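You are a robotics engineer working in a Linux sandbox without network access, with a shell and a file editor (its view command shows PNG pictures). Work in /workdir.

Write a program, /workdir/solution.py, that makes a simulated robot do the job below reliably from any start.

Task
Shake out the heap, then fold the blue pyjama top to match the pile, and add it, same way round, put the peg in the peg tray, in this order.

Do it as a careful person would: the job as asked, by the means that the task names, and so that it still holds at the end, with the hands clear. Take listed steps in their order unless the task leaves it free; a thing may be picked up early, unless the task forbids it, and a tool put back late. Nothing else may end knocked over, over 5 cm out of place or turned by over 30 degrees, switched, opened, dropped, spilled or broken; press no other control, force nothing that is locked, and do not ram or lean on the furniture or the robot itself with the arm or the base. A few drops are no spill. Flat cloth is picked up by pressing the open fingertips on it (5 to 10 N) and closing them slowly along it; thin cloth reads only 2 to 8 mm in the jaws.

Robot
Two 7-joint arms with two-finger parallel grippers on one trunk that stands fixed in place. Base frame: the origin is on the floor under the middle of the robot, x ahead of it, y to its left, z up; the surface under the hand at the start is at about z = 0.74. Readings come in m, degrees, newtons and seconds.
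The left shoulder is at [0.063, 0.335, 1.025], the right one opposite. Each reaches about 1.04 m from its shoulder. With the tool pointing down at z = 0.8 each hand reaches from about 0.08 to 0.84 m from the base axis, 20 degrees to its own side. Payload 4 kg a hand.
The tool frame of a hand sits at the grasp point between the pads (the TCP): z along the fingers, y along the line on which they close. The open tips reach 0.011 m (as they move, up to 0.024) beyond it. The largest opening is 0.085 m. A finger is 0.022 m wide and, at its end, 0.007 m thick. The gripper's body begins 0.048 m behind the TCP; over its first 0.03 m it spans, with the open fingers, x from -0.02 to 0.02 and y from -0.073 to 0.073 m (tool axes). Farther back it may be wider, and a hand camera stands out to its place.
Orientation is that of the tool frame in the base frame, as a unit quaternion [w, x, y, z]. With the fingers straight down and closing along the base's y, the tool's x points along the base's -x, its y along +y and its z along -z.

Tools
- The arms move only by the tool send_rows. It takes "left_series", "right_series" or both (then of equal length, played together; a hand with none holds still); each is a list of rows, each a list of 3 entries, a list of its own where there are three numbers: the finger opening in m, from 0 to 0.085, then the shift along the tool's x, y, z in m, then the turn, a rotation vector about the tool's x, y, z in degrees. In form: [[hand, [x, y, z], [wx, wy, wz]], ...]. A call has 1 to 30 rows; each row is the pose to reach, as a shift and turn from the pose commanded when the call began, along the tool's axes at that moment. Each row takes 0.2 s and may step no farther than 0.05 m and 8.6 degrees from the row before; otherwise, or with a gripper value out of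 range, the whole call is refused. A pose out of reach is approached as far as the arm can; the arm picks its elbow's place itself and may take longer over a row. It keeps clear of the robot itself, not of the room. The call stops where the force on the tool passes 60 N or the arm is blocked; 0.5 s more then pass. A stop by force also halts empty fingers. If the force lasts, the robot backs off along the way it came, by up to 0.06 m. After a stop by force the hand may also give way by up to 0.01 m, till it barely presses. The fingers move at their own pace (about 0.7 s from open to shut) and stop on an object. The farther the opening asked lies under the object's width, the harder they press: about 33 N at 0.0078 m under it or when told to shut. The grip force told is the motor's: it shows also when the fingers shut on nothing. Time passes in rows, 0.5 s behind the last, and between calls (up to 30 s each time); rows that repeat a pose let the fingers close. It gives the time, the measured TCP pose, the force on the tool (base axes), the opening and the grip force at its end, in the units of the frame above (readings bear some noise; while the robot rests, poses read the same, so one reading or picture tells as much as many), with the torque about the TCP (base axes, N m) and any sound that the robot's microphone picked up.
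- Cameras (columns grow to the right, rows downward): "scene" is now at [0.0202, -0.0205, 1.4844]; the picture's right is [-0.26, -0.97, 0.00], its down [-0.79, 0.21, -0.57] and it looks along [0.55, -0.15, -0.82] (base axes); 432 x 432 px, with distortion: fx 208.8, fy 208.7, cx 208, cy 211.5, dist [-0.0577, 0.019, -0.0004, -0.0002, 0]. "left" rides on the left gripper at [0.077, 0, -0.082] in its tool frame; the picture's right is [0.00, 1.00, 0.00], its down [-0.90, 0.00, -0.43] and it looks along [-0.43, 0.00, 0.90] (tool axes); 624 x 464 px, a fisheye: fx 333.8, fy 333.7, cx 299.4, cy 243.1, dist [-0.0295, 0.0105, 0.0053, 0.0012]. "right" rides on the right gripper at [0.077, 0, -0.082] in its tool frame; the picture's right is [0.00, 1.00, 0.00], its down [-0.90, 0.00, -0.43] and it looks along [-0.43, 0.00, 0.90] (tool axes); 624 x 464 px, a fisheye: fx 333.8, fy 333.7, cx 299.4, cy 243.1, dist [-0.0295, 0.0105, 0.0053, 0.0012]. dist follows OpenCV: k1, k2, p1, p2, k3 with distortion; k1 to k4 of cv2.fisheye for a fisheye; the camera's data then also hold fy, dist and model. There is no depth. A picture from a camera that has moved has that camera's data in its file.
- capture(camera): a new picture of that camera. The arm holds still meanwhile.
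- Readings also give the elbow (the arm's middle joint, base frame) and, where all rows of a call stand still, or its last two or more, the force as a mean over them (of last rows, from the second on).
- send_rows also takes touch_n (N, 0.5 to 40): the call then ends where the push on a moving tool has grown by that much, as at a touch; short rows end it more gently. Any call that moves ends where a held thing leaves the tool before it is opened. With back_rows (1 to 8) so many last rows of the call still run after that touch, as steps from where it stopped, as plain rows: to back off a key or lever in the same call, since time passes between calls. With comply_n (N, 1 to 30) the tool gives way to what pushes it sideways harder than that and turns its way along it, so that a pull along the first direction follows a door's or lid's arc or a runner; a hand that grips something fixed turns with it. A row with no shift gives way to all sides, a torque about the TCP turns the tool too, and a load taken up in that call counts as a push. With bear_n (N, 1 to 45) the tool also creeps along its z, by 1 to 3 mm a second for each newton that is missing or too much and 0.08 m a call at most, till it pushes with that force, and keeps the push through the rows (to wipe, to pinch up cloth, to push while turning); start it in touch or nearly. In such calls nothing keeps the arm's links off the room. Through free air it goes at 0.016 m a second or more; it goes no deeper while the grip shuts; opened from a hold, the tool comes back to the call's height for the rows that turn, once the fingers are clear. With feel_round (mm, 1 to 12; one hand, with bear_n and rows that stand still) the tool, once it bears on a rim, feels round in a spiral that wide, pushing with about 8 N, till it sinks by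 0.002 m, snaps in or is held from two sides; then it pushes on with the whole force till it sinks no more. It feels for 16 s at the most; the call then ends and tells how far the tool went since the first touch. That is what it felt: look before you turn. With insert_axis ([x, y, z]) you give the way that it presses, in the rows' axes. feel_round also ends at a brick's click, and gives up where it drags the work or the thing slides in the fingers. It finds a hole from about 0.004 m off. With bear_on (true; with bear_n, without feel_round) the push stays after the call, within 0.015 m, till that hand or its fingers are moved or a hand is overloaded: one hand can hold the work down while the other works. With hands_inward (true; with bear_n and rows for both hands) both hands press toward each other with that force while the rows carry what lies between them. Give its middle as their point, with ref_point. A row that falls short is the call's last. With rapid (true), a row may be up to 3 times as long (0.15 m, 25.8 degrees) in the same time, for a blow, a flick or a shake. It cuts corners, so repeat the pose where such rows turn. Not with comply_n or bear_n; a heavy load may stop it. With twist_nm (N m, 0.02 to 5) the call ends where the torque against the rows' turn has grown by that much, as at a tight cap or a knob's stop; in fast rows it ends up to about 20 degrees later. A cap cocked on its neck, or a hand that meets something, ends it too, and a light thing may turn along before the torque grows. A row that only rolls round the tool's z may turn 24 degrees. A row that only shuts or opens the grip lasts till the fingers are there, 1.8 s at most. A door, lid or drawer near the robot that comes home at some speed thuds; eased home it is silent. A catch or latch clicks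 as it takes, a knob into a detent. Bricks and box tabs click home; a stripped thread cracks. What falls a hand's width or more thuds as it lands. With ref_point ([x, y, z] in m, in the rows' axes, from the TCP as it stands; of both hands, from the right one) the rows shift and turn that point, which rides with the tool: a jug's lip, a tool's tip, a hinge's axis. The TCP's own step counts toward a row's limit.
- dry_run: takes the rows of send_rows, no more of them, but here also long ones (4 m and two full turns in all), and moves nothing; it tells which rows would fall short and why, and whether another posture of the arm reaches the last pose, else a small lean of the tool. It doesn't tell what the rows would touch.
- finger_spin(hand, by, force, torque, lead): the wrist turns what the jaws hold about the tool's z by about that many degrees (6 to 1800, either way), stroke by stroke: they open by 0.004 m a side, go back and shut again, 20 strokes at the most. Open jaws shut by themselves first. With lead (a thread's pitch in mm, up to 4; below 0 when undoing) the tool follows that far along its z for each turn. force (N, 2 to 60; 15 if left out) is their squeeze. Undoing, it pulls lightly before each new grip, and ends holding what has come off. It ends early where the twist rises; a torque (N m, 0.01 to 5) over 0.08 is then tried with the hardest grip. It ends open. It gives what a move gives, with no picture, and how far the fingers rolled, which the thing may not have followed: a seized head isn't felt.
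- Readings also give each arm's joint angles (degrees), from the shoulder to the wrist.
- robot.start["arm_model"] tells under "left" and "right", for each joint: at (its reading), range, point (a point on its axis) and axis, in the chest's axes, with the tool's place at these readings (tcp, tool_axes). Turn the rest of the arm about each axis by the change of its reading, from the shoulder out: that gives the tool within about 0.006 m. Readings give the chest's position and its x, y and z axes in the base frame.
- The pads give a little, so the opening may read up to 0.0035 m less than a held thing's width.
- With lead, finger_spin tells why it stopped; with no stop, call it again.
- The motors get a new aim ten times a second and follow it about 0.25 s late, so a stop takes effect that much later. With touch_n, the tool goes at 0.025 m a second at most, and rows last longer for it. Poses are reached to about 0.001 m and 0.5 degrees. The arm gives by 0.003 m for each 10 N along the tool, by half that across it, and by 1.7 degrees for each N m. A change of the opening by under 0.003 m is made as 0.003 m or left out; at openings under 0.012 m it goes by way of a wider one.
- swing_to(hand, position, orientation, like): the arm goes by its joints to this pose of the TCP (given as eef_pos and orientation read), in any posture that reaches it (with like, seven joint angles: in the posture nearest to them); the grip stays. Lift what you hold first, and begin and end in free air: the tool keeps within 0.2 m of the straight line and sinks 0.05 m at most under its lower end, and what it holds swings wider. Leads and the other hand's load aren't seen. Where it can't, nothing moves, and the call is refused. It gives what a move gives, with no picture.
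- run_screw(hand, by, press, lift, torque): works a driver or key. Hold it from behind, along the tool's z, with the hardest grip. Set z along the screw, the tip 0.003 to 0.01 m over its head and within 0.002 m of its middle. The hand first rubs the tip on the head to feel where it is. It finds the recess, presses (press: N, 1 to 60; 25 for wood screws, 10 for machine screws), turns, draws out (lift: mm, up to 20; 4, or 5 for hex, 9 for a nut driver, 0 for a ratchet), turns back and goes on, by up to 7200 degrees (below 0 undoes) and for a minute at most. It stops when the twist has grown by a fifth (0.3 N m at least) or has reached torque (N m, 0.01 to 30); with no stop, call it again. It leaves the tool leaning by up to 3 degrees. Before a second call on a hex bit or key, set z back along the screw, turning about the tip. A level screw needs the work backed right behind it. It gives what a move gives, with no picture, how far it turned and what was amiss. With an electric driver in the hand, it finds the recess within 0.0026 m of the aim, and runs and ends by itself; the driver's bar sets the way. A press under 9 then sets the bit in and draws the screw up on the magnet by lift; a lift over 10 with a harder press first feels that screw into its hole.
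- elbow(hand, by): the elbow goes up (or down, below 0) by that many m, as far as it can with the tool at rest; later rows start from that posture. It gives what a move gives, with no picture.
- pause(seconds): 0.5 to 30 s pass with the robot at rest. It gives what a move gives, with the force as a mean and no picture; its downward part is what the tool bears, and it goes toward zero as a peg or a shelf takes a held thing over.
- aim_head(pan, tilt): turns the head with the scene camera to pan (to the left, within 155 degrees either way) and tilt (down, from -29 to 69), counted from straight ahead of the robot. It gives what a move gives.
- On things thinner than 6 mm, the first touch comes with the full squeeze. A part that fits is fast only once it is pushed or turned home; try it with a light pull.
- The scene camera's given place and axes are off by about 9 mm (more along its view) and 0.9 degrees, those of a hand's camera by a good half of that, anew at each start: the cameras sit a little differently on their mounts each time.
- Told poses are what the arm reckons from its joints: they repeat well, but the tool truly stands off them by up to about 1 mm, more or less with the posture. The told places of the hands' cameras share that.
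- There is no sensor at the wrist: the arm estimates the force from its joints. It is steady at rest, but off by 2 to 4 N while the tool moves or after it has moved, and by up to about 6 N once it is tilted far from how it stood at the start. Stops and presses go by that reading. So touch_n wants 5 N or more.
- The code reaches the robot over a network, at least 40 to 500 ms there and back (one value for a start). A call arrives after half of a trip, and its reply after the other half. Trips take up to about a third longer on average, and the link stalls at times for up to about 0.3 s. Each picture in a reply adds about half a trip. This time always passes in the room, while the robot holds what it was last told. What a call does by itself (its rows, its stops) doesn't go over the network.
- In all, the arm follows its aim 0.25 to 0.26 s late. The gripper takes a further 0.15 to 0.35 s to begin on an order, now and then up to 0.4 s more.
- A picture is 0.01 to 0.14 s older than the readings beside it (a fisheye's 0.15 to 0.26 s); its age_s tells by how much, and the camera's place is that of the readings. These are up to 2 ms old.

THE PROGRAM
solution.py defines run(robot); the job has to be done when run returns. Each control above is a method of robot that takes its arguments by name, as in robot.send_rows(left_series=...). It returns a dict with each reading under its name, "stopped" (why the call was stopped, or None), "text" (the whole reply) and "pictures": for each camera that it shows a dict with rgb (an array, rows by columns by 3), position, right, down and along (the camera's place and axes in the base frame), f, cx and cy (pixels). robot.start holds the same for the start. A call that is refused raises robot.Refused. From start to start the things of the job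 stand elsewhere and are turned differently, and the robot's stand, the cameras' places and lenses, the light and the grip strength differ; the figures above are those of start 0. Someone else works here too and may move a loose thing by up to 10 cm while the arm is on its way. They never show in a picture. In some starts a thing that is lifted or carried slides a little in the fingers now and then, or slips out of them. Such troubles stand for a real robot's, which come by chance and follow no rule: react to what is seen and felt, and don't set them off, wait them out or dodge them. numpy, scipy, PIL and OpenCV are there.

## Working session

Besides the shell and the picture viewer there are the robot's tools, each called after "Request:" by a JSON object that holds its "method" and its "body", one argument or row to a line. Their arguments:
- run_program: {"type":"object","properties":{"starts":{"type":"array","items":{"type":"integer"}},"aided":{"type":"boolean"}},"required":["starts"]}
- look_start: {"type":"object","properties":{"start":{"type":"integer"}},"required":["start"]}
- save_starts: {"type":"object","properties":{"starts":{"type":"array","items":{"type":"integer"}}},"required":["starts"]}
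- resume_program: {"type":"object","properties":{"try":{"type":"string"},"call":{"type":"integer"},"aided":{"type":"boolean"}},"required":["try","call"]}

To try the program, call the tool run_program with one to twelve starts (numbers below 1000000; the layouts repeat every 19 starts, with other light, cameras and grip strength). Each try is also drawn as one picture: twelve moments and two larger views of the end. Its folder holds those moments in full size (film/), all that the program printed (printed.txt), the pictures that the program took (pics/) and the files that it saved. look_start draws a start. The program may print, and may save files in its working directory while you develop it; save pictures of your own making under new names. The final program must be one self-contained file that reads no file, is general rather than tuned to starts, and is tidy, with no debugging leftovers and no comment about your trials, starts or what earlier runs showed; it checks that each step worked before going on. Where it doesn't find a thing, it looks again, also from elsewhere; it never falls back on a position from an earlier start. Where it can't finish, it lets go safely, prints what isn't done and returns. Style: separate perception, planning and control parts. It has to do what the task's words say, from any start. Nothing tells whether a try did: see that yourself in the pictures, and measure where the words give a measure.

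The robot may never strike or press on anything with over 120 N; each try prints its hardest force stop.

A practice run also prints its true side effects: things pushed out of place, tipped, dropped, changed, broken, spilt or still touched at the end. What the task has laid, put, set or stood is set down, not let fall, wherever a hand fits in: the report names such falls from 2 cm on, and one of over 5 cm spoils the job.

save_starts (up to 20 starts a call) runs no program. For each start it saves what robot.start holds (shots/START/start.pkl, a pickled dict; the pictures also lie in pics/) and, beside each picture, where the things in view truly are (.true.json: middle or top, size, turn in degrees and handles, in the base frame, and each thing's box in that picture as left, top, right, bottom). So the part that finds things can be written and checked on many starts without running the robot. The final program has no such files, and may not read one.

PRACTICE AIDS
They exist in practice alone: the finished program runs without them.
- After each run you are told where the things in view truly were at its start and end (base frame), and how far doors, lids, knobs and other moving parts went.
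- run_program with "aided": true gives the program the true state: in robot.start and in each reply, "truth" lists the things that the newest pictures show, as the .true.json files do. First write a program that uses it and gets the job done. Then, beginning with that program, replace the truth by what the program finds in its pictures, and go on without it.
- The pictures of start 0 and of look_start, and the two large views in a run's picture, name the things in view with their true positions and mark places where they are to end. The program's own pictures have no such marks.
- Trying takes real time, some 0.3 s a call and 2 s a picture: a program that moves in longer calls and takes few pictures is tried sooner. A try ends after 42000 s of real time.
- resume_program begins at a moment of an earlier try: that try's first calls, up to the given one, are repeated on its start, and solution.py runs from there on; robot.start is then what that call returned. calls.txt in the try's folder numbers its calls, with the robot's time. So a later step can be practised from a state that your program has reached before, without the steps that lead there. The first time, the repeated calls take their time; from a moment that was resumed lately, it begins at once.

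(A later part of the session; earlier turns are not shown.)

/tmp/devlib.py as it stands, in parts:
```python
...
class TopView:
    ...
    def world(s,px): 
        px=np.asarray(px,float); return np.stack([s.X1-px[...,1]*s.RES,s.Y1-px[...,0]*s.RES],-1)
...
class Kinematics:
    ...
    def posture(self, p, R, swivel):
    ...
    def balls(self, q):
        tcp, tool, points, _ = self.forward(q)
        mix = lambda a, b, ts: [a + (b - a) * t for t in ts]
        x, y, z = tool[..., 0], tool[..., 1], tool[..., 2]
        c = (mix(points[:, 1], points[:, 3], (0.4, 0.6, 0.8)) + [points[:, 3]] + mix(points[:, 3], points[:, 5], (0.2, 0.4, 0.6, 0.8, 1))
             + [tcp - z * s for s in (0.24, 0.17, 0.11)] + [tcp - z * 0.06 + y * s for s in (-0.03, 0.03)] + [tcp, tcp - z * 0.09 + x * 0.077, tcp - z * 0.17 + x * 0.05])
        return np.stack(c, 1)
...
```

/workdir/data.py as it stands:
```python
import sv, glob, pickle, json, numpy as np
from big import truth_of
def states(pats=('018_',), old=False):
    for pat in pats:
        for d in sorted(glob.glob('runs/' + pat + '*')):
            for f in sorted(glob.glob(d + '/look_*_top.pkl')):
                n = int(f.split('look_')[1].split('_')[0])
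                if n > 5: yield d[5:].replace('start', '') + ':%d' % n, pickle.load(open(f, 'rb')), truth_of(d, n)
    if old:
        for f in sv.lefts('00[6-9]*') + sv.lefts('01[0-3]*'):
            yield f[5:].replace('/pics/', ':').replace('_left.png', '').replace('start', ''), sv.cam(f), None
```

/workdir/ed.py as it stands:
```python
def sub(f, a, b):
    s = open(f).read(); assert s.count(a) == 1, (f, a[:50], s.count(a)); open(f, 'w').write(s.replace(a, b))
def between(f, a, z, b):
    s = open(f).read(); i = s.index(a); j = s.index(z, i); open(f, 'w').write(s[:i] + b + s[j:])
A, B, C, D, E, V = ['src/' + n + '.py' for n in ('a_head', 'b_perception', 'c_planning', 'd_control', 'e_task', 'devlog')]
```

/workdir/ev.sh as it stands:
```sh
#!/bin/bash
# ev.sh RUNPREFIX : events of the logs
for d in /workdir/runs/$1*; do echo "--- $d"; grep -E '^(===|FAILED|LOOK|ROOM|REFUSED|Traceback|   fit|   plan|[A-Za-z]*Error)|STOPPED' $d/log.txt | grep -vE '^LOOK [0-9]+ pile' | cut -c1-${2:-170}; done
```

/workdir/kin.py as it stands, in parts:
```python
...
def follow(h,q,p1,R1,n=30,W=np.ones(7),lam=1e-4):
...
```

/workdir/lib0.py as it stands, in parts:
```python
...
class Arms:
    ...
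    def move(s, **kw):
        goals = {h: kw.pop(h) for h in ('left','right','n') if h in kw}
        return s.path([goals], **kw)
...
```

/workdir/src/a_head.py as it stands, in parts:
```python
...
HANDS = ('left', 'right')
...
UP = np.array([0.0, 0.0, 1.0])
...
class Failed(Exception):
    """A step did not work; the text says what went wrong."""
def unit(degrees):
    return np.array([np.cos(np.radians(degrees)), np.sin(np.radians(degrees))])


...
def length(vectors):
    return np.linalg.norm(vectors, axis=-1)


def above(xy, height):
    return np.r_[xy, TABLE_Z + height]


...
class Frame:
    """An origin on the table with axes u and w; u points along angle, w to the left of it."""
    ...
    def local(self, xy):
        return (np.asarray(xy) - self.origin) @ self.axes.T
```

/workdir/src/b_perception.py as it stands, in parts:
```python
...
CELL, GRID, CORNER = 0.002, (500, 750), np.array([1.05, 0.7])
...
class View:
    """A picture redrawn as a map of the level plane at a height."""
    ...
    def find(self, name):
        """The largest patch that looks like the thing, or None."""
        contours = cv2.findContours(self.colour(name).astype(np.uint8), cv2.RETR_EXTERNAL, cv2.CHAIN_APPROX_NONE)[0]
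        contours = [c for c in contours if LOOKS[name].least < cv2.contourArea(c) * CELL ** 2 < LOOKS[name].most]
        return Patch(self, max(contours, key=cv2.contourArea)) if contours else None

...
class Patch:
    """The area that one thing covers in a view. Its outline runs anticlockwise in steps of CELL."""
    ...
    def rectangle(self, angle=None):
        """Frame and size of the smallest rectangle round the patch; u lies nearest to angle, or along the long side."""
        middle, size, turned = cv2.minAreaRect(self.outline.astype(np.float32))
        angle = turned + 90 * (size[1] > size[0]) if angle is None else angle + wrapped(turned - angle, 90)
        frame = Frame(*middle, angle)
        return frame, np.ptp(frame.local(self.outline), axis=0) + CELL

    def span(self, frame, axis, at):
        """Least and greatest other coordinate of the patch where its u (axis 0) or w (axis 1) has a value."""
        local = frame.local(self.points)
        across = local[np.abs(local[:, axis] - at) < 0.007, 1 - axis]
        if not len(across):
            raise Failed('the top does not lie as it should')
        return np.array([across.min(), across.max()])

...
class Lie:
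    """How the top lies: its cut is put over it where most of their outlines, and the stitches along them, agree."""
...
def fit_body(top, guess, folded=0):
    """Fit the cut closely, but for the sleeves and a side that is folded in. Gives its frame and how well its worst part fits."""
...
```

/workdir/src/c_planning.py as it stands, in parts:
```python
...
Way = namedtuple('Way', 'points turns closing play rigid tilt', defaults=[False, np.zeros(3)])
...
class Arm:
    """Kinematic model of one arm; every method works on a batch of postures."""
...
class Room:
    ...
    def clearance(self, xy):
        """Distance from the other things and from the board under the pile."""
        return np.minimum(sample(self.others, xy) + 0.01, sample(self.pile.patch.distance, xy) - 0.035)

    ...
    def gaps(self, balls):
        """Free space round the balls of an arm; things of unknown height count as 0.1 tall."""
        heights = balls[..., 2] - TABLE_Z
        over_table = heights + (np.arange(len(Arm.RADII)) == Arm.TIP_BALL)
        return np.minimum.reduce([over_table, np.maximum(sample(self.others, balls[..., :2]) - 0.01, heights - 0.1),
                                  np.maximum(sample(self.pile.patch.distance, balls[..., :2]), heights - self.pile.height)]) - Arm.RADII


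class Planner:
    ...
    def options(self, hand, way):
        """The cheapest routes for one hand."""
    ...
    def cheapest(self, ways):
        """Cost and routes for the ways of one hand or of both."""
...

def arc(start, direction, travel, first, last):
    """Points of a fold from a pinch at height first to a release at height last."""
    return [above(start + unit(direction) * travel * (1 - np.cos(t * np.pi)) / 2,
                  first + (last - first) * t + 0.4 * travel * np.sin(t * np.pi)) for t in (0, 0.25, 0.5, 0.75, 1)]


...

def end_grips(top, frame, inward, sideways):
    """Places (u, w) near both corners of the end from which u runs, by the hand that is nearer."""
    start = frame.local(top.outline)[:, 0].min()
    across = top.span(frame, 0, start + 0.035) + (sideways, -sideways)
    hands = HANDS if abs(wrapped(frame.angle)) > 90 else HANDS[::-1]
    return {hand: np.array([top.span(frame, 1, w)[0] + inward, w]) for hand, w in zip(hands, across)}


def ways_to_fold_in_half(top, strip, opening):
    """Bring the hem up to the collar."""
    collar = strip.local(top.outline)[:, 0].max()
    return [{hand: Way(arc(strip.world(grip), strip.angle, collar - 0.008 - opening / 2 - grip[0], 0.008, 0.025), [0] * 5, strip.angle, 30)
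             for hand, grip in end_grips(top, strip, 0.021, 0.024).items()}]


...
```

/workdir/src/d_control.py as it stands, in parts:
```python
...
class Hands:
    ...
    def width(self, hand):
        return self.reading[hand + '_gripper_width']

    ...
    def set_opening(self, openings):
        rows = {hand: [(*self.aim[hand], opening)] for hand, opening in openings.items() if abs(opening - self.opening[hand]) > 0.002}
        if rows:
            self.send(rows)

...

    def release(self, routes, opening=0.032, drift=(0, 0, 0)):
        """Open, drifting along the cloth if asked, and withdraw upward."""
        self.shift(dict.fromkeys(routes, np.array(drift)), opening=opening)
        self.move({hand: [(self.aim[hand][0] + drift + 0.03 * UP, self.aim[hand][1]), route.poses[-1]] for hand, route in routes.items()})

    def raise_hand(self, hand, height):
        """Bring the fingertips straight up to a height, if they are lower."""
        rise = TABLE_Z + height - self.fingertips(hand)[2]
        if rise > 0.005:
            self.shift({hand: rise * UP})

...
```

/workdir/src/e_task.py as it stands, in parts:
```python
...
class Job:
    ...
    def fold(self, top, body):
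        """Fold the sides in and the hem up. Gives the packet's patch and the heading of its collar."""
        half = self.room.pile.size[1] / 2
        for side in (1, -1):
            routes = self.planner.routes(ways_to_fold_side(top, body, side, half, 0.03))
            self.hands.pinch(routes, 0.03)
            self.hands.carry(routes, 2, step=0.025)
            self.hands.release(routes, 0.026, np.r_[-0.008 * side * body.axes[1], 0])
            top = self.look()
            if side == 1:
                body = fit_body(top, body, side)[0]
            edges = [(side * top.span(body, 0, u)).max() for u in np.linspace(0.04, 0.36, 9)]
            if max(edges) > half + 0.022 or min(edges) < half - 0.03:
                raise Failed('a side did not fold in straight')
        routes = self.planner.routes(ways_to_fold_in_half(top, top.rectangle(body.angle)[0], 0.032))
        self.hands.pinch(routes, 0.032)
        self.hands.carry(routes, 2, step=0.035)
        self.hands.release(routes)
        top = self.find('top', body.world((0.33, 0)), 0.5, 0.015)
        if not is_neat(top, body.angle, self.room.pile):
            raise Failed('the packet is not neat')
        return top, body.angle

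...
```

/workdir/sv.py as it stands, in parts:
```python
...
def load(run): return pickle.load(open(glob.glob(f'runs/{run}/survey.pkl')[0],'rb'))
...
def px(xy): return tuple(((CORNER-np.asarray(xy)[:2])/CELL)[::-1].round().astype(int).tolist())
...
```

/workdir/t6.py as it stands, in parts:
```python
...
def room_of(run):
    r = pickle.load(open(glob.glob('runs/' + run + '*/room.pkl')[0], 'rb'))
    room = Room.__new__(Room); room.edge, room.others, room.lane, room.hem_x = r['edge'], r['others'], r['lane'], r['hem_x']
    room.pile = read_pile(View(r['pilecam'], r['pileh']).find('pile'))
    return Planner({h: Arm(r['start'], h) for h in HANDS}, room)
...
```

```bash
cd /workdir && python3 looks.py 019_start1 && cp view/a.png view/b.png && python3 big2.py 020_start1:1 020_start1:2 020_start1:3 019_start1:12 019_start1:13 019_start1:14:0.015; ./ev.sh 019_start1 150
```

```text
12 (1200, 2120, 3)
--- /workdir/runs/019_start1
=== survey (after call 0, t=0)
LOOK 3 top mid [0.453 0.058] area 0.0288 whole True rect [0.241 0.163] 130.9 print False
LOOK 4 top mid [0.454 0.065] area 0.0287 whole True rect [0.241 0.162] 129.6 print False
ROOM edge 0.191 lane 0.060 hem_x 0.700 pile [ 0.358 -0.291] -1.2 [0.223 0.185] 0.049 err {'left': array([-0.   ,  0.006,  0.003, -0.001,  0.004, -0.00
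LOOK 5 top mid [0.455 0.066] area 0.0286 whole True rect [0.24  0.162] 130.2 print False
   plan ['left'] cost 0.00
   plan ['right'] cost 0.00
=== tip (after call 28, t=85)
LOOK 6 top mid [0.454 0.052] area 0.0595 whole True rect [0.409 0.2  ] 173.5 print False
   fit [ 0.564 -0.071] 129.7 fit 0.00
   plan ['left', 'right'] cost 0.44
   plan ['left', 'right'] cost 0.43
=== ends (after call 40, t=124)
#47 rows14 touch_n 55s t=151.7 | L p[0.486,0.275,1.264] f[0.7,-3.0,-0.6] w0.0040 q[13,11,14,55,-9,104,28] | R p[0.486,-0.156,1.262] f[0.0,4.0,-0.9] w0
LOOK 7 top mid [0.373 0.053] area 0.0750 whole True rect [0.374 0.279] 99.2 print False
   fit [0.209 0.06 ] -3.9 fit 0.00
   plan ['left', 'right'] cost 0.11
=== shoulders (after call 55, t=173)
#62 rows9 touch_n 31s t=201.1 | L p[0.486,0.202,1.262] f[0.4,-3.4,0.5] w0.0033 q[25,15,14,50,-5,106,-103] | R p[0.483,-0.087,1.265] f[-0.3,2.8,-0.7] w
LOOK 8 top mid [0.442 0.057] area 0.1140 whole True rect [0.368 0.362] 91.4 print True
   fit [0.64  0.064] -176.9 fit 0.00
   plan ['left', 'right'] cost 0.18
   plan ['left', 'right'] cost 0.18
=== side (after call 70, t=229)
FAILED: swing_to was refused: it found no way there; nothing moved
REFUSED swing_to right [0.5929892676153352, 0.1906948983517382, 0.9438736334249775] swing_to was refused: it found no way there; nothing moved
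#77 rows9 touch_n 66s t=260.4 | L p[0.488,0.237,1.263] f[-0.9,-2.0,-0.9] w0.0036 q[4,16,-14,49,4,107,75] | R p[0.484,-0.112,1.26] f[-0.9,2.8,-0.4] w0.
LOOK 9 top mid [0.437 0.026] area 0.1351 whole True rect [0.436 0.414] 88.8 print False
   fit [ 0.415 -0.193] 86.6 fit 0.06
   plan ['left', 'right'] cost 0.18
=== shoulders (after call 85, t=290)
#92 rows9 touch_n 19s t=317.9 | L p[0.487,0.203,1.264] f[0.8,-2.0,-0.5] w0.0033 q[6,14,-13,51,0,103,12] | R p[0.483,-0.085,1.264] f[0.3,2.2,0.7] w0.00
LOOK 10 top mid [0.439 0.052] area 0.1394 whole True rect [0.455 0.428] 90.0 print False
   fit [0.658 0.041] 177.5 fit 0.50
   plan ['left', 'right'] cost 0.32
=== hem (after call 100, t=340)
LOOK 11 top mid [0.518 0.069] area 0.1342 whole True rect [0.426 0.387] 179.0 print False
   fit [0.732 0.062] 177.8 fit 0.69
=== fold (after call 114, t=376)
   plan ['left', 'right'] cost 0.13
   plan ['left', 'right'] cost 0.08
LOOK 12 top mid [0.52 0.1 ] area 0.1057 whole True rect [0.441 0.289] 177.6 print False
   fit [0.736 0.057] 179.1 fit 0.75
   plan ['left', 'right'] cost 0.35
   plan ['left', 'right'] cost 0.78
LOOK 13 top mid [0.524 0.072] area 0.0771 whole True rect [0.445 0.192] 177.7 print False
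   plan ['left', 'right'] cost 0.07
LOOK 14 top mid [0.399 0.081] area 0.0383 whole True rect [0.227 0.187] 177.2 print False
=== add_to_pile (after call 154, t=527)
   plan ['left', 'right'] cost 0.15
LOOK 16 top mid [ 0.355 -0.29 ] area 0.0375 whole True rect [0.216 0.194] 179.5 print True
LOOK 17 tray mid [ 0.714 -0.578] area 0.0124 whole True rect [0.13  0.098] 166.0 print 
LOOK 18 peg mid [ 0.372 -0.548] area 0.0005 whole True rect [0.038 0.015] 26.6 print 
=== move_peg (after call 182, t=621)
   plan ['left'] cost 85.52
   plan ['left'] cost 57.45
   plan ['right'] cost 0.07
   plan ['right'] cost 2.16
LOOK 19 tray mid [ 0.714 -0.578] area 0.0124 whole True rect [0.13  0.097] 166.0 print 
LOOK 20 peg mid [ 0.698 -0.576] area 0.0010 whole True rect [0.073 0.02 ] 164.6 print 
=== let_go (after call 198, t=650)
```

View /workdir/view/b.png

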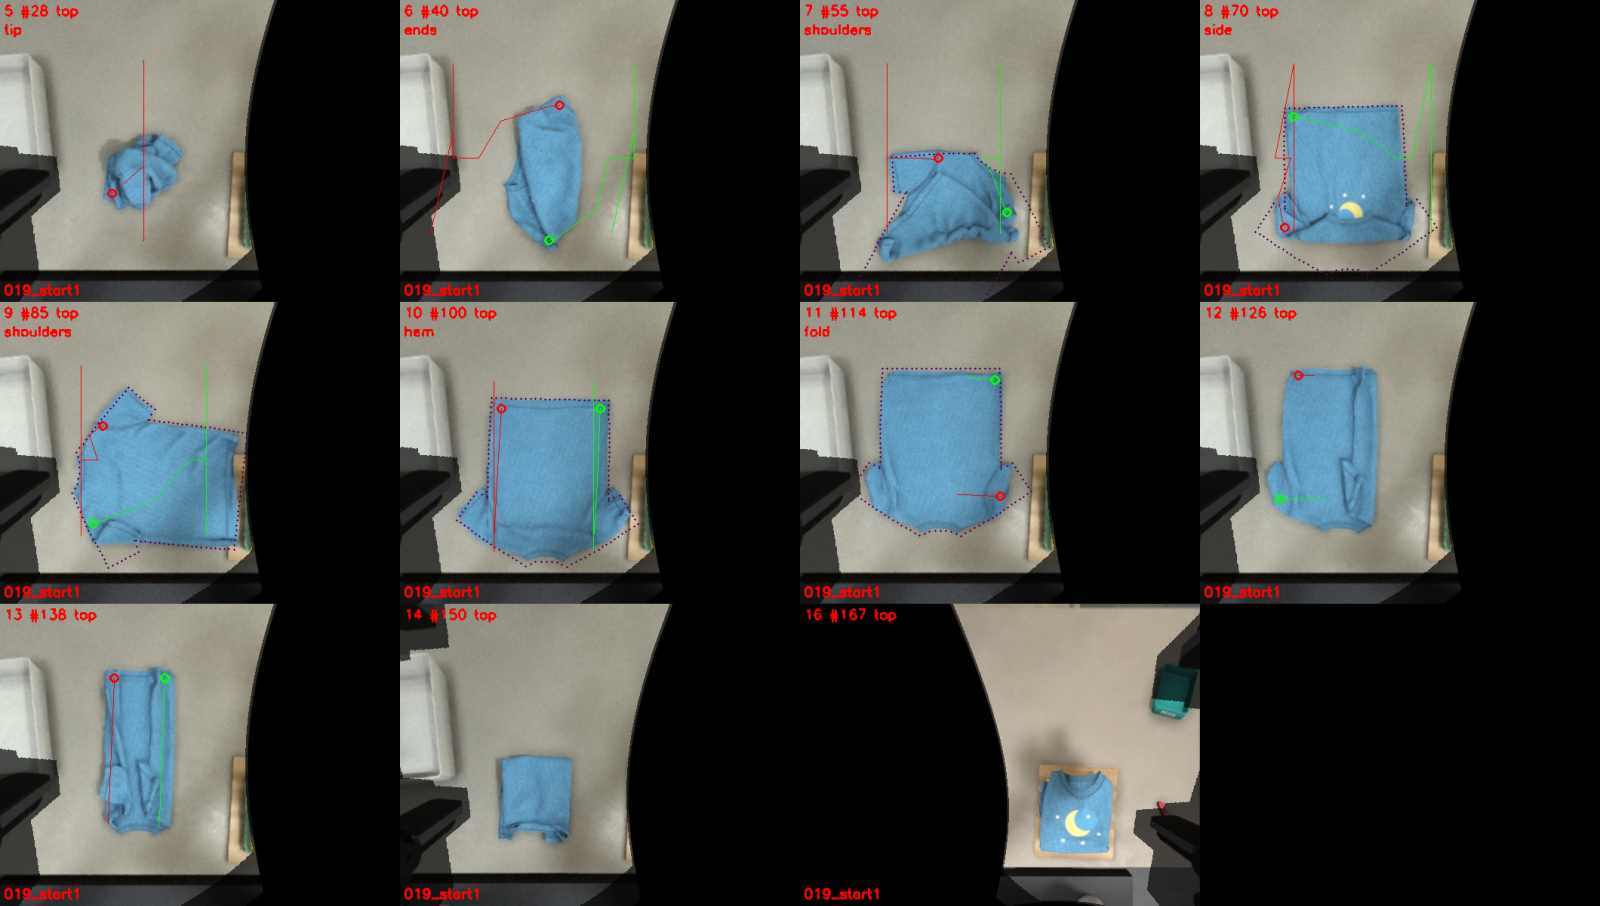

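View /workdir/view/a.png

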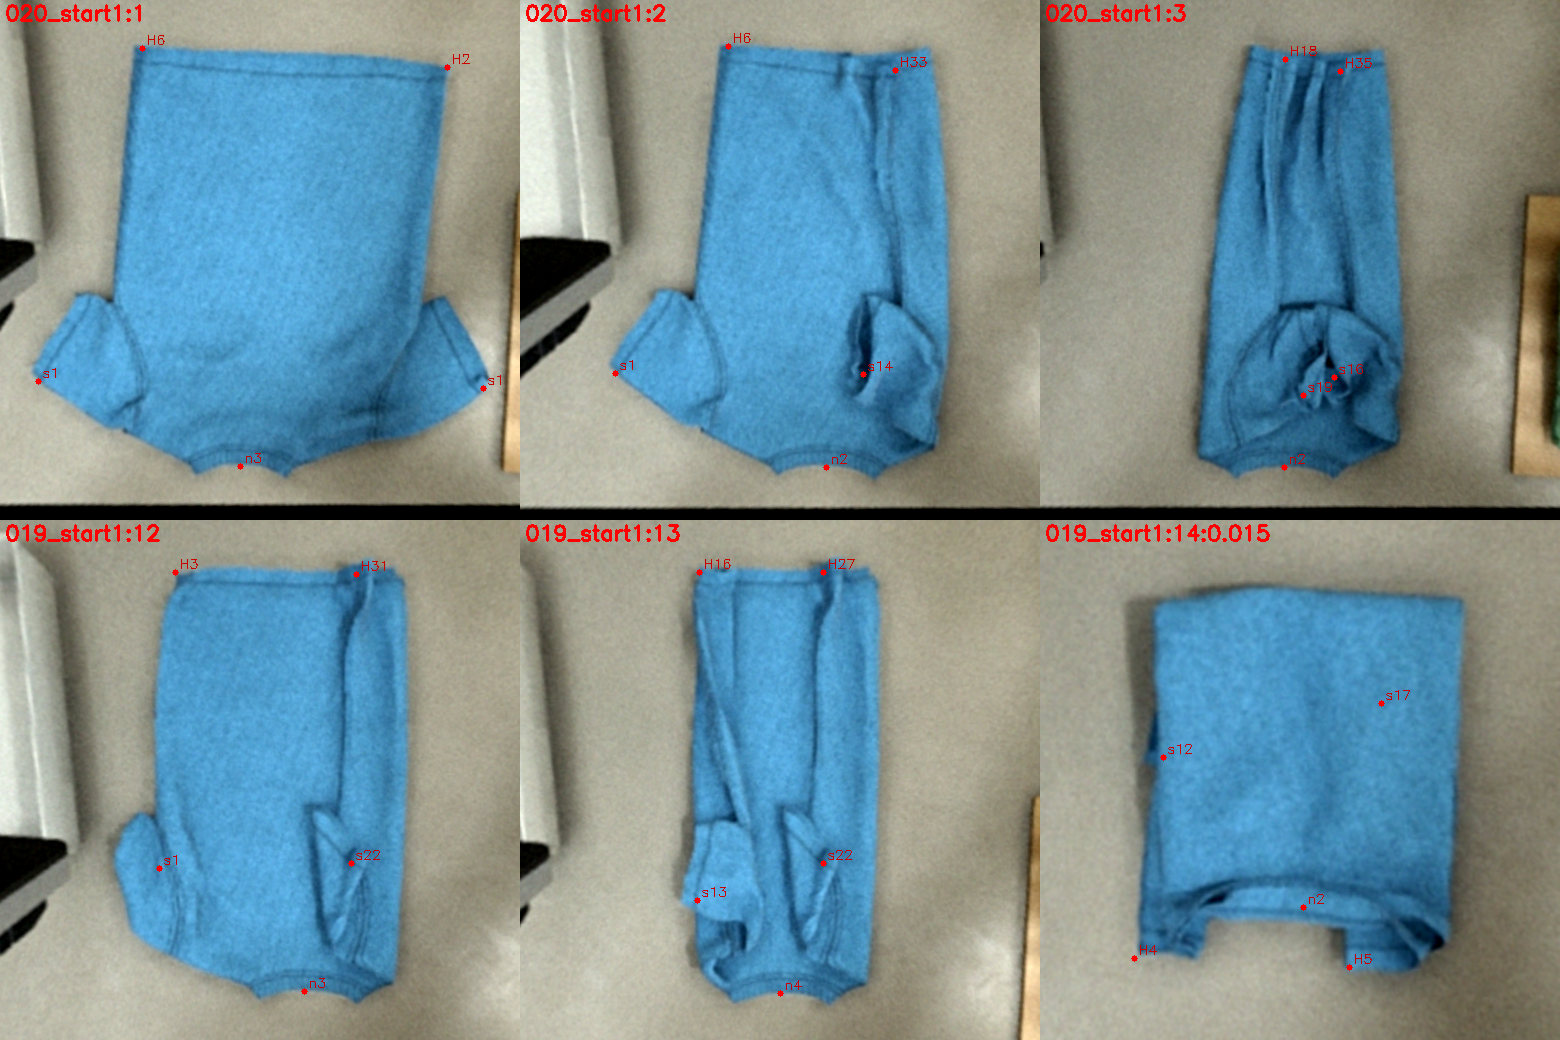

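```bash
cd /workdir && python3 big2.py 019_start1:16:0.065 019_start1:14:0.015; grep "cap " runs/019_start1/log.txt | tail -12 | cut -c1-330; cat runs/019_start1/printed.txt; cat shots/1/pics/000_scene.true.json | head -80
```

```text
#154 cap right {"top_z": 0.786, "own_corners": [[0.285, 0.182, 0.744], [0.28, 0.053, 0.745], [0.438, 0.034, 0.757], [0.406, 0.165, 0.752]], "lies_open": 0.27, "neck": [0.316, 0.081, 0.742]}
#167 cap right {"top_z": 0.836, "own_corners": [[0.44, -0.213, 0.815], [0.449, -0.346, 0.8], [0.335, -0.332, 0.8], [0.384, -0.207, 0.823]], "lies_open": 0.26, "neck": [0.457, -0.302, 0.795]}
#169 cap right {"top_z": 0.836, "own_corners": [[0.44, -0.213, 0.815], [0.449, -0.346, 0.8], [0.335, -0.332, 0.8], [0.384, -0.207, 0.823]], "lies_open": 0.26, "neck": [0.457, -0.302, 0.795]}
#171 cap right {"top_z": 0.836, "own_corners": [[0.44, -0.213, 0.815], [0.449, -0.346, 0.8], [0.335, -0.332, 0.8], [0.384, -0.207, 0.823]], "lies_open": 0.26, "neck": [0.457, -0.302, 0.795]}
#173 cap right {"top_z": 0.836, "own_corners": [[0.44, -0.213, 0.815], [0.449, -0.346, 0.8], [0.335, -0.332, 0.8], [0.384, -0.207, 0.823]], "lies_open": 0.26, "neck": [0.457, -0.302, 0.795]}
#177 cap left {"top_z": 0.836, "own_corners": [[0.44, -0.213, 0.815], [0.449, -0.346, 0.8], [0.335, -0.332, 0.8], [0.384, -0.207, 0.823]], "lies_open": 0.26, "neck": [0.457, -0.302, 0.795]}
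#180 cap right {"top_z": 0.836, "own_corners": [[0.44, -0.213, 0.815], [0.449, -0.346, 0.8], [0.335, -0.332, 0.8], [0.384, -0.207, 0.823]], "lies_open": 0.26, "neck": [0.457, -0.302, 0.795]}
#182 cap right {"top_z": 0.836, "own_corners": [[0.44, -0.213, 0.815], [0.449, -0.346, 0.8], [0.335, -0.332, 0.8], [0.384, -0.207, 0.823]], "lies_open": 0.26, "neck": [0.457, -0.302, 0.795]}
#185 cap right {"top_z": 0.836, "own_corners": [[0.44, -0.213, 0.815], [0.449, -0.346, 0.8], [0.335, -0.332, 0.8], [0.384, -0.207, 0.823]], "lies_open": 0.26, "neck": [0.457, -0.302, 0.795]}
#190 cap right {"top_z": 0.836, "own_corners": [[0.44, -0.213, 0.815], [0.449, -0.346, 0.8], [0.335, -0.332, 0.8], [0.384, -0.207, 0.823]], "lies_open": 0.26, "neck": [0.457, -0.302, 0.795]}
#197 cap right {"top_z": 0.836, "own_corners": [[0.44, -0.213, 0.815], [0.449, -0.346, 0.8], [0.335, -0.332, 0.8], [0.384, -0.207, 0.823]], "lies_open": 0.26, "neck": [0.457, -0.302, 0.795]}
#198 cap right {"top_z": 0.836, "own_corners": [[0.44, -0.213, 0.815], [0.449, -0.346, 0.8], [0.335, -0.332, 0.8], [0.384, -0.207, 0.823]], "lies_open": 0.26, "neck": [0.457, -0.302, 0.795]}
{"time_s": 0.0, "things": [{"name": "blue pyjama top", "centre": [0.453, 0.069, 0.772], "corners": [[0.501, -0.048, 0.748], [0.552, 0.025, 0.742], [0.382, 0.168, 0.744], [0.352, 0.12, 0.744]], "top_z": 0.851, "own_corners": [[0.374, 0.065, 0.741], [0.446, 0.073, 0.741], [0.502, -0.029, 0.741], [0.398, 0.146, 0.741]], "lies_open": 0.2, "neck": [0.537, 0.046, 0.745], "box": [119, 183, 171, 240]}, {"name": "peg", "centre": [0.357, -0.557, 0.748], "size": [0.078, 0.02, 0.016], "yaw": -153.0, "tilt": 0, "foot_top_z": [0.74, 0.756], "box": [292, 177, 312, 192]}, {"name": "peg tray", "top": [0.716, -0.579, 0.744], "size": [0.09, 0.12], "yaw": -104.0}, {"name":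 "folded yellow pyjama top", "centre": [0.362, -0.292, 0.779], "size": [0.189, 0.229, 0.021], "yaw": -92.0, "tilt": 0, "foot_top_z": [0.769, 0.79], "box": [212, 172, 275, 229]}, {"name": "folded green pyjama top", "centre": [0.36, -0.291, 0.758], "size": [0.189, 0.229, 0.021], "yaw": -95.0, "tilt": 0, "foot_top_z": [0.746, 0.77], "box": [211, 187, 272, 232]}, {"name": "peg tray", "centre": [0.716, -0.579, 0.755], "size": [0.1, 0.13, 0.03], "yaw": -104.0, "tilt": 0, "foot_top_z": [0.74, 0.77], "box": [253, 111, 279, 136]}, {"name": "linen board", "centre": [0.359, -0.289, 0.744], "size": [0.24, 0.28, 0.008], "yaw": -93.0, "tilt": 0, "foot_top_z": [0.74, 0.748], "box": [201, 168, 286, 245]}]}
```

View /workdir/view/a.png

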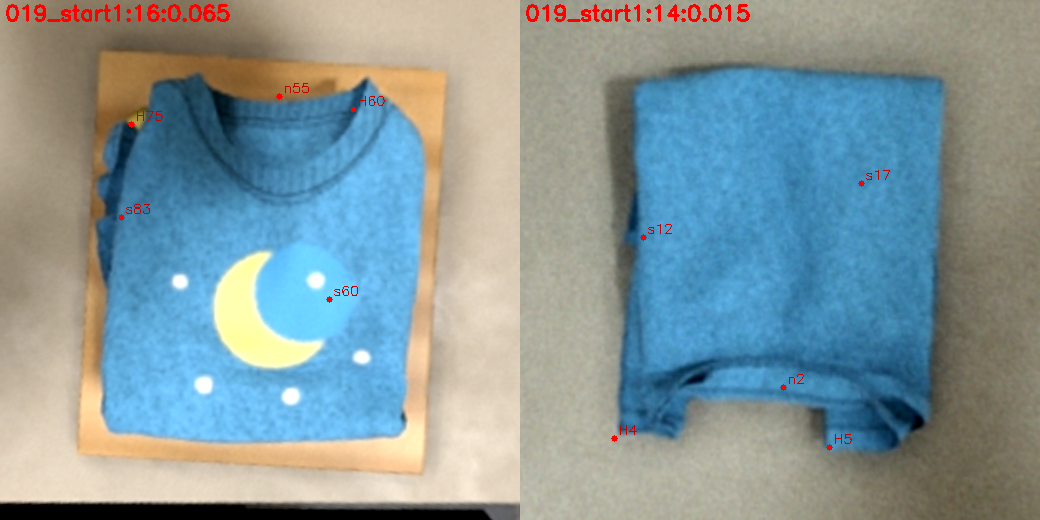

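View /workdir/runs/019_start1/film.png

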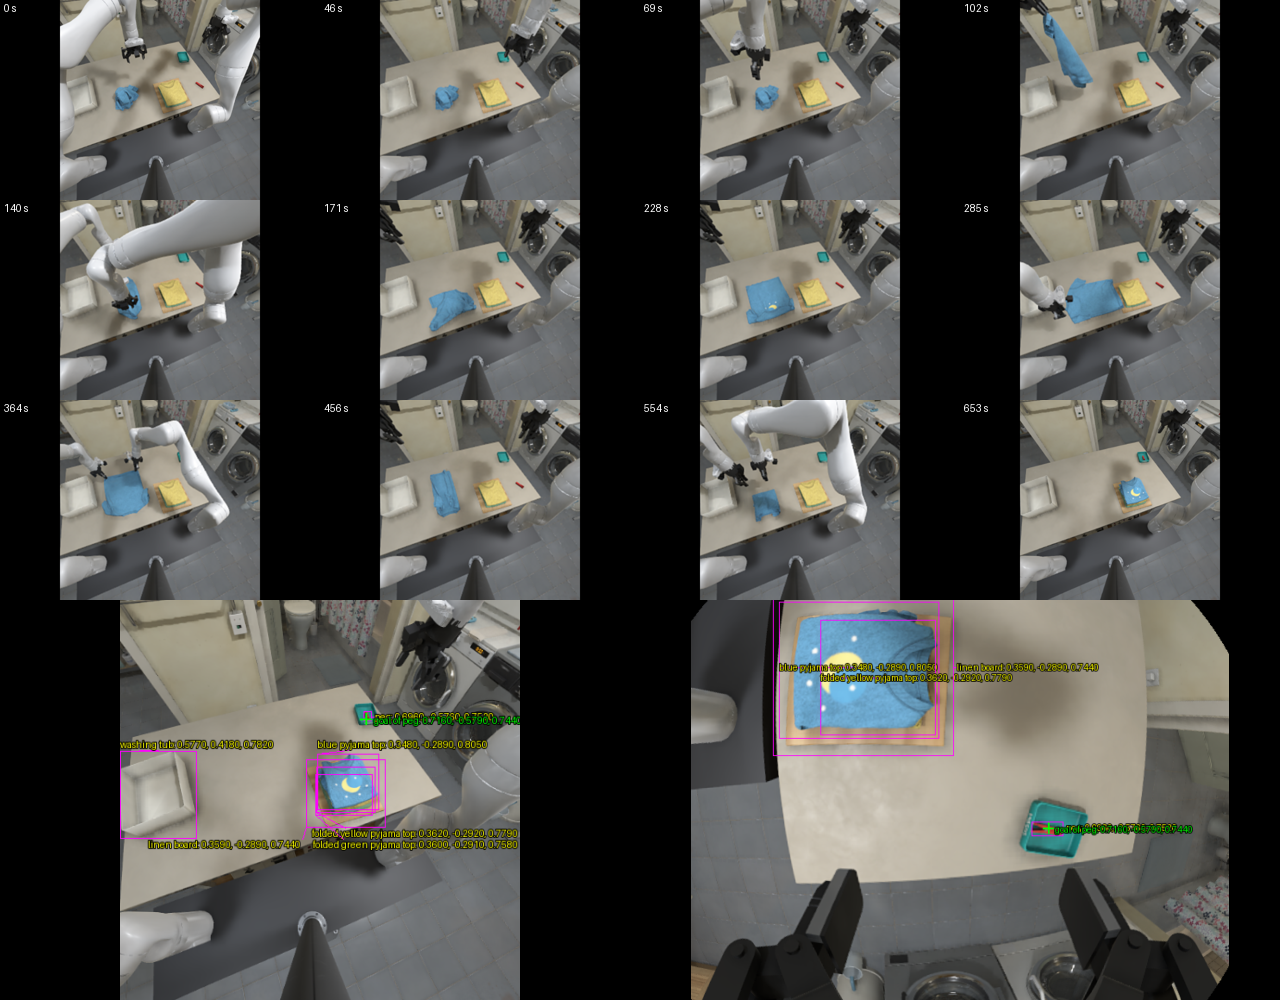

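```bash
cd /workdir && cp -r src old/src_020 && cat t6.py t7.py sv.py && python3 - <<'E'
import json,glob
for s in range(19):
    t=json.load(open(f'shots/{s}/pics/000_scene.true.json'))['things']
    d={x['name']:x for x in t if 'centre' in x}
    print(s,{k.split()[-2] if 'folded' in k else k:(v['centre'][:2],v.get('yaw')) for k,v in d.items() if 'green' not in k and 'board' not in k})
E
```

```text
from sv import *
import data
def room_of(run):
    r = pickle.load(open(glob.glob('runs/' + run + '*/room.pkl')[0], 'rb'))
    room = Room.__new__(Room); room.edge, room.others, room.lane, room.hem_x = r['edge'], r['others'], r['lane'], r['hem_x']
    room.pile = read_pile(View(r['pilecam'], r['pileh']).find('pile'))
    return Planner({h: Arm(r['start'], h) for h in HANDS}, room)
if __name__ == '__main__':
  pl = room_of(sys.argv[1])
  for name, c, T in data.states(sys.argv[1:], old='old' in sys.argv):
    top = View(c, 0.004).find('top')
    if not top or top.area < 0.07: continue
    lie = Lie(top); out = []
    for h in open_edges(lie):
        ways = {'hem': ways_by_hem}.get(h.kind, ways_by_two_points)(pl.room, top, h)
        out.append('%s t%.0f %s' % (h.kind, turn_to_face(h.points), ['%.1f' % pl.cheapest(w)[0] for w in ways]))
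    print(name, 'up' if top.shows_print() else 'down', 'fit %.2f' % fit_body(top, lie.frame)[1], [[int(1000 * lie.corner(n, s)[1]) for s in (1, -1)] for n in CORNERS], *out)
from sv import *
import t6, pickle
pl = t6.room_of('019_start5'); room = pl.room
def load(run, n): return View(pickle.load(open(glob.glob('runs/%s/look_%02d_*.pkl' % (run, n))[0], 'rb')), 0.004).find('top')
def explain(ways):
    c, routes = pl.cheapest(ways); print('cost %.2f' % c, {h: '%.2f' % pl.options(h, w)[0].cost for h, w in ways.items()})
    B = {}
    for h, r in routes.items():
        arm = pl.arms[h]; q = r.posture[None]; bs = []
        for p, R in r.poses:
            q = arm.follow(q, p[None], Rotation.concatenate([R]), 8); bs.append(arm.balls(q)[0]); 
            print('   ', h, p, 'tilt %.0f' % np.degrees(np.arccos(-R.apply(UP)[2].clip(-1, 1))), q[0].round().astype(int), 'room %.3f' % room.gaps(bs[-1]).min())
        B[h] = np.array(bs)
    g = length(B['left'][:, :, None] - B['right'][:, None]) - Arm.RADII[:, None] - Arm.RADII
    print('   gaps', g.min((1, 2)), np.unravel_index(g.argmin(), g.shape))
top = load('019_start5', 9); lie = Lie(top)
hems = [lie.corner('hem', s)[0] for s in (-1, 1)]
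explain(ways_by_hem(room, top, Hold('hem', hems))[0])
for w in ways_to_fold_side(top, lie.frame, -1, 0.093, 0.03): explain(w)
import pickle,sys,glob,cv2,json,numpy as np,geo
exec(''.join(open(f).read() for f in sorted(glob.glob('src/[a-c]_*.py'))))
np.set_printoptions(precision=3, suppress=True, linewidth=200, legacy='1.25')
def load(run): return pickle.load(open(glob.glob(f'runs/{run}/survey.pkl')[0],'rb'))
def cam(path,opening=0.085):
    c=geo.load(path); c['axes']=np.array([c[n] for n in ('right','down','along')]); c['position']=np.array(c['position'])
    A=np.array([[0,1,0],[-0.902,0,-0.431],[-0.431,0,0.902]])
    R=Rotation.from_matrix(c['axes'].T@A); c['clear']=clear_pixels(c,c['position']-R.apply(CAMERA),R,opening); return c
def px(xy): return tuple(((CORNER-np.asarray(xy)[:2])/CELL)[::-1].round().astype(int).tolist())
def lefts(pat): return [f for f in sorted(glob.glob(f'runs/{pat}/pics/*_left.png')) if '000_' not in f and geo.load(f)['position'][2]>1.25]
0 {'blue pyjama top': ([0.447, 0.101], None), 'peg': ([0.334, -0.508], -99.0), 'pyjama': ([0.373, -0.324], -88.0), 'peg tray': ([0.687, -0.39], -86.0)}
1 {'blue pyjama top': ([0.453, 0.069], None), 'peg': ([0.357, -0.557], -153.0), 'pyjama': ([0.362, -0.292], -92.0), 'peg tray': ([0.716, -0.579], -104.0)}
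2 {'blue pyjama top': ([0.453, 0.119], None), 'peg': ([0.378, -0.52], -37.0), 'pyjama': ([0.415, -0.207], -82.0)}
3 {'blue pyjama top': ([0.453, 0.069], None), 'peg': ([0.284, -0.543], 120.0), 'pyjama': ([0.417, -0.245], -79.0), 'peg tray': ([0.695, -0.58], -85.0)}
4 {'blue pyjama top': ([0.453, 0.019], None), 'peg': ([0.343, -0.613], 98.0), 'pyjama': ([0.37, -0.339], -94.0), 'peg tray': ([0.622, -0.575], -52.0)}
5 {'blue pyjama top': ([0.497, 0.201], None), 'peg': ([0.437, -0.392], -129.0), 'pyjama': ([0.46, -0.167], -66.0)}
6 {'blue pyjama top': ([0.503, 0.019], None), 'peg': ([0.35, -0.56], 142.0), 'peg tray': ([0.572, -0.573], -97.0), 'pyjama': ([0.455, -0.29], -104.0)}
7 {'blue pyjama top': ([0.453, 0.119], None), 'peg': ([0.478, -0.537], 135.0), 'pyjama': ([0.424, -0.273], -95.0), 'peg tray': ([0.688, -0.54], -92.0)}
8 {'blue pyjama top': ([0.503, 0.119], None), 'peg': ([0.361, -0.447], -38.0), 'pyjama': ([0.486, -0.246], -87.0), 'peg tray': ([0.658, -0.487], -74.0)}
9 {'blue pyjama top': ([0.447, 0.051], None), 'peg': ([0.485, -0.608], -39.0), 'pyjama': ([0.373, -0.249], -101.0), 'peg tray': ([0.692, -0.58], -88.0)}
10 {'blue pyjama top': ([0.497, 0.101], None), 'peg': ([0.601, -0.478], -51.0), 'pyjama': ([0.481, -0.234], -65.0)}
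11 {'blue pyjama top': ([0.497, 0.151], None), 'peg': ([0.432, -0.453], -28.0), 'pyjama': ([0.462, -0.16], -101.0), 'peg tray': ([0.758, -0.454], -88.0)}
12 {'blue pyjama top': ([0.447, 0.101], None), 'peg': ([0.341, -0.502], 105.0), 'pyjama': ([0.393, -0.208], -79.0)}
13 {'blue pyjama top': ([0.447, 0.101], None), 'peg': ([0.338, -0.537], -126.0), 'peg tray': ([0.544, -0.518], -105.0), 'pyjama': ([0.418, -0.278], -74.0)}
14 {'blue pyjama top': ([0.447, 0.101], None), 'peg': ([0.527, -0.529], -18.0), 'pyjama': ([0.381, -0.235], -75.0), 'peg tray': ([0.696, -0.498], -107.0)}
15 {'blue pyjama top': ([0.547, 0.051], None), 'peg': ([0.439, -0.577], 28.0), 'peg tray': ([0.632, -0.561], 40.0), 'pyjama': ([0.535, -0.298], -70.0)}
16 {'blue pyjama top': ([0.453, 0.069], None), 'peg': ([0.472, -0.591], 54.0), 'pyjama': ([0.356, -0.349], -90.0), 'peg tray': ([0.644, -0.54], -84.0)}
17 {'blue pyjama top': ([0.547, 0.151], None), 'peg': ([0.557, -0.414], -157.0), 'pyjama': ([0.478, -0.181], -76.0), 'peg tray': ([0.702, -0.41], -78.0)}
18 {'blue pyjama top': ([0.447, 0.101], None), 'peg': ([0.352, -0.468], 24.0), 'pyjama': ([0.412, -0.226], -62.0), 'peg tray': ([0.569, -0.513], 44.0)}
```

```bash
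cd /workdir && python3 - <<'E'
from ed import *
between(C, "def arc(", "def end_grips", '''def fold_way(start, direction, travel, heights, play, tilt):
    """An arc from a pinch to a release; the fingers tip over with the cloth, so that its edge falls flat."""
    points = [above(start + unit(direction) * travel * (1 - np.cos(t * np.pi)) / 2,
                    np.interp(t, (0, 1), heights) + 0.4 * travel * np.sin(t * np.pi)) for t in (0, 0.25, 0.5, 0.75, 1)]
    return Way(points, [0] * len(points), direction, play, tilt=tilt * np.r_[unit(direction + 90), 0])


def ways_to_fold_side(room, top, body, side, opening):
    """Fold a side and its sleeve in, at half the pile's width."""
    uw = body.local(top.points) * (1, side)
    outermost = uw[np.argmax(np.where(uw[:, 0] > 0.26, uw @ (0.3, 1), -1))]
    sleeve = uw[length(uw - outermost) < 0.03, 0].mean().clip(0.29, 0.35)
    ways = []
    for u, tuck, release, play in ((0.022, 0.005, 0.02, 30), (sleeve, 0.0, 0.027, 60)):
        w = (side * top.span(body, 0, u)).max() - opening / 2 - 0.005
        w -= np.clip(opening / 2 + 0.003 - room.clearance([body.world((u, side * w))])[0], 0, 0.04)
        travel = 2 * (w - opening / 2 + tuck) - room.pile.size[1]    # closing the jaws draws the cloth in by half their opening
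        if travel < 0.02:
            raise Failed('the top is too narrow to fold')
        ways.append(fold_way(body.world((u, side * w)), body.angle - 90 * side, travel, (0.004, release), play, 40))
    return [dict(zip(HANDS, order)) for order in (ways, ways[::-1])]


''')
sub(C, "Way(arc(strip.world(grip), strip.angle, collar - 0.008 - opening / 2 - grip[0], 0.008, 0.025), [0] * 5, strip.angle, 30)",
    "fold_way(strip.world(grip), strip.angle, collar - 0.012 - opening / 2 - grip[0], (0.008, 0.032), 30, 20)")
between(D, "    def release(", "    def raise_hand", '''    def release(self, routes, opening=0.032):
        """Open, draw the fingers back along their length and rise."""
        self.set_opening(dict.fromkeys(routes, opening))
        self.move({hand: [(self.aim[hand][0] - 0.035 * self.aim[hand][1].apply(UP), self.aim[hand][1]), route.poses[-1]]
                   for hand, route in routes.items()})

''')
sub(E, "ways_to_fold_side(top, body, side, half, 0.03)", "ways_to_fold_side(self.room, top, body, side, 0.03)")
sub(E, "self.hands.release(routes, 0.026, np.r_[-0.008 * side * body.axes[1], 0])", "self.hands.release(routes, 0.022)")
E
cat > t7.py <<'E'
from sv import *
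import t6, pickle
def load(run, n): return View(pickle.load(open(glob.glob('runs/%s/look_%02d_*.pkl' % (run, n))[0], 'rb')), 0.004).find('top')
def moved(top, by):
    import types
    line = top.outline + by
    return Patch(types.SimpleNamespace(seen=np.ones(GRID, bool), height=0.004), np.array([px(p) for p in line], np.int32)[:, None])
def explain(pl, ways, full=True):
    room = pl.room
    c, routes = pl.cheapest(ways); print('cost %.2f' % c, {h: '%.2f' % pl.options(h, w)[0].cost for h, w in ways.items()})
    if not full: return
    B = {}
    for h, r in routes.items():
        arm = pl.arms[h]; q = r.posture[None]; bs = []
        for p, R in r.poses:
            q = arm.follow(q, p[None], Rotation.concatenate([R]), 8); bs.append(arm.balls(q)[0]); 
            print('   ', h, p, 'z', R.apply(UP).round(2), 'tilt %.0f' % np.degrees(np.arccos(-R.apply(UP)[2].clip(-1, 1))), q[0].round().astype(int), 'room %.3f' % room.gaps(bs[-1]).min())
        B[h] = np.array(bs)
    g = length(B['left'][:, :, None] - B['right'][:, None]) - Arm.RADII[:, None] - Arm.RADII
    print('   gaps', g.min((1, 2)), np.unravel_index(g.argmin(), g.shape))
if __name__ == '__main__':
    top0 = load('020_start1', 1); body0 = fit_body(top0, Lie(top0).frame)[0]
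    for run in ('019_start1', '019_start4', '019_start5'):
        pl = t6.room_of(run); room = pl.room
        for dx in (0, 0.04):
            by = np.array([room.edge + 0.465 + dx, room.lane]) - body0.origin
            top = moved(top0, by); body = Frame(*(body0.origin + by), body0.angle)
            print(run, room.edge, room.lane, dx)
            for side in (1, -1):
                for w in ways_to_fold_side(room, top, body, side, 0.03): explain(pl, w, len(sys.argv) > 1 and run == sys.argv[1] and dx == 0)
E
python3 t7.py
```

```text
019_start1 0.19129945793747904 0.059999999999999915 0
cost 0.16 {'left': '0.00', 'right': '0.02'}
cost 0.25 {'left': '0.07', 'right': '0.00'}
cost 0.72 {'left': '0.00', 'right': '0.34'}
cost 0.41 {'left': '0.13', 'right': '0.28'}
019_start1 0.19129945793747904 0.059999999999999915 0.04
cost 0.19 {'left': '0.07', 'right': '0.00'}
cost 0.16 {'left': '0.04', 'right': '0.00'}
cost 1.31 {'left': '0.00', 'right': '0.54'}
cost 1.03 {'left': '0.37', 'right': '0.64'}
019_start4 0.19161227276921272 -0.01000000000000005 0
cost 0.26 {'left': '0.07', 'right': '0.07'}
cost 0.35 {'left': '0.10', 'right': '0.00'}
cost 0.92 {'left': '0.07', 'right': '0.16'}
cost 0.42 {'left': '0.00', 'right': '0.41'}
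019_start4 0.19161227276921272 -0.01000000000000005 0.04
cost 0.58 {'left': '0.15', 'right': '0.14'}
cost 0.45 {'left': '0.10', 'right': '0.00'}
cost 0.86 {'left': '0.00', 'right': '0.15'}
cost 0.53 {'left': '0.08', 'right': '0.38'}
019_start5 0.2418538642376662 0.20999999999999983 0
cost 0.13 {'left': '0.00', 'right': '0.00'}
cost 0.14 {'left': '0.00', 'right': '0.07'}
cost 1.93 {'left': '0.00', 'right': '1.56'}
cost 19.24 {'left': '0.00', 'right': '19.24'}
019_start5 0.2418538642376662 0.20999999999999983 0.04
cost 0.12 {'left': '0.00', 'right': '0.00'}
cost 0.28 {'left': '0.00', 'right': '0.12'}
cost 2.10 {'left': '0.02', 'right': '1.03'}
cost 13.06 {'left': '0.12', 'right': '12.93'}
```

```bash
cd /workdir && python3 t7.py 019_start5 | sed -n '54,70p'; python3 - <<'E'
from sv import *
import t6,t7
pl=t6.room_of('019_start1')
top=t7.load('019_start1',13)
for w in ways_to_fold_in_half(top, top.rectangle(178)[0], 0.032): t7.explain(pl,w)
E
```

```text
cost 1.93 {'left': '0.00', 'right': '1.56'}
    left [0.689 0.345 0.94 ] z [ 0.21 -0.01 -0.98] tilt 12 [-24  48 -48  69  38  66 -18] room 0.080
    left [0.689 0.345 0.77 ] z [ 0.21 -0.01 -0.98] tilt 12 [-22  59 -39  79  47  45 -27] room 0.021
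    left [0.688 0.332 0.791] z [ 0.22  0.16 -0.96] tilt 16 [-13  55 -33  80  51  49 -35] room 0.044
    left [0.686 0.306 0.801] z [ 0.23  0.32 -0.92] tilt 23 [ -2  55 -27  78  56  55 -43] room 0.076
    left [0.685 0.281 0.796] z [ 0.24  0.47 -0.85] tilt 32 [  9  58 -21  75  60  62 -49] room 0.062
    left [0.684 0.268 0.78 ] z [ 0.25  0.61 -0.75] tilt 41 [ 17  63 -17  71  63  69 -53] room 0.035
    left [0.684 0.268 0.95 ] z [ 0.25  0.61 -0.75] tilt 41 [ 15  50 -20  65  57  82 -38] room 0.133
    right [0.378 0.432 0.94 ] z [ 0.3   0.5  -0.81] tilt 36 [ 71  54   4  50   4  40 -16] room 0.106
    right [0.38  0.436 0.77 ] z [ 0.23  0.34 -0.91] tilt 24 [ 70  74   3  32   3  51 -15] room 0.055
    right [0.38  0.403 0.835] z [ 0.13  0.44 -0.89] tilt 28 [63 61 -4 52 -1 40 -7] room 0.079
    right [0.377 0.331 0.865] z [ 0.02  0.34 -0.94] tilt 20 [58 55 -7 56 -3 51 -3] room 0.107
    right [0.372 0.254 0.846] z [ 0.03  0.5  -0.87] tilt 30 [ 44  46 -18  88  -7  22   9] room 0.121
    right [0.37  0.22  0.792] z [ 0.04  0.64 -0.77] tilt 40 [ 28  54 -34 103  -8  -3  22] room 0.058
    right [0.37  0.22  0.962] z [ 0.04  0.64 -0.77] tilt 40 [ 29  34 -32  97 -13  20  16] room 0.210
   gaps [0.044 0.038 0.048 0.034 0.083 0.113 0.067] (3, 5, 8)
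cost 19.24 {'left': '0.00', 'right': '19.24'}
cost 0.73 {'left': '0.00', 'right': '0.07'}
    left [0.713 0.148 0.944] z [ 0.03 -0.42 -0.91] tilt 25 [  2  53  -7  47 -20  77 -89] room 0.124
    left [0.714 0.148 0.774] z [-0.02 -0.41 -0.91] tilt 24 [  2  65  -7  52 -20  63 -83] room 0.028
    left [0.656 0.15  0.888] z [ 0.06 -0.41 -0.91] tilt 24 [  1  46  -9  72 -21  57 -82] room 0.069
    left [0.519 0.156 0.939] z [ 0.14 -0.41 -0.9 ] tilt 26 [ -4  25 -14 104 -26  43 -76] room 0.117
    left [0.383 0.16  0.9  ] z [ 0.18 -0.39 -0.9 ] tilt 26 [ -9  14 -23 132 -39  24 -63] room 0.082
    left [0.332 0.158 0.798] z [-0.03 -0.2  -0.98] tilt 12 [ 12  29 -12 132 -19  18 -90] room 0.071
    left [0.327 0.161 0.968] z [ 0.18 -0.34 -0.92] tilt 23 [ -1  -4 -16 131 -28  40 -80] room 0.156
    right [ 0.709 -0.004  0.944] z [ 0.19  0.3  -0.94] tilt 21 [  5  59 -52  48  36  67  49] room 0.219
    right [ 0.713 -0.001  0.774] z [ 0.01  0.21 -0.98] tilt 12 [ 12  77 -48  33  37  73  54] room 0.062
    right [0.654 0.001 0.889] z [ 0.09  0.2  -0.97] tilt 13 [  7  59 -49  56  37  67  43] room 0.175
    right [0.515 0.006 0.94 ] z [ 0.18  0.2  -0.96] tilt 16 [  5  40 -51  88  37  53  25] room 0.174
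    right [0.377 0.012 0.9  ] z [ 0.26  0.2  -0.94] tilt 19 [ 18  27 -44 114  46  35  -2] room 0.170
    right [0.318 0.014 0.796] z [ 0.34  0.19 -0.92] tilt 23 [ 57  33  -7 129  98  16 -67] room 0.071
    right [0.318 0.014 0.966] z [ 0.34  0.19 -0.92] tilt 23 [ 34  12 -32 116  33  38   2] room 0.193
   gaps [0.078 0.062 0.062 0.062 0.06  0.045 0.054] (5, 11, 15)
```

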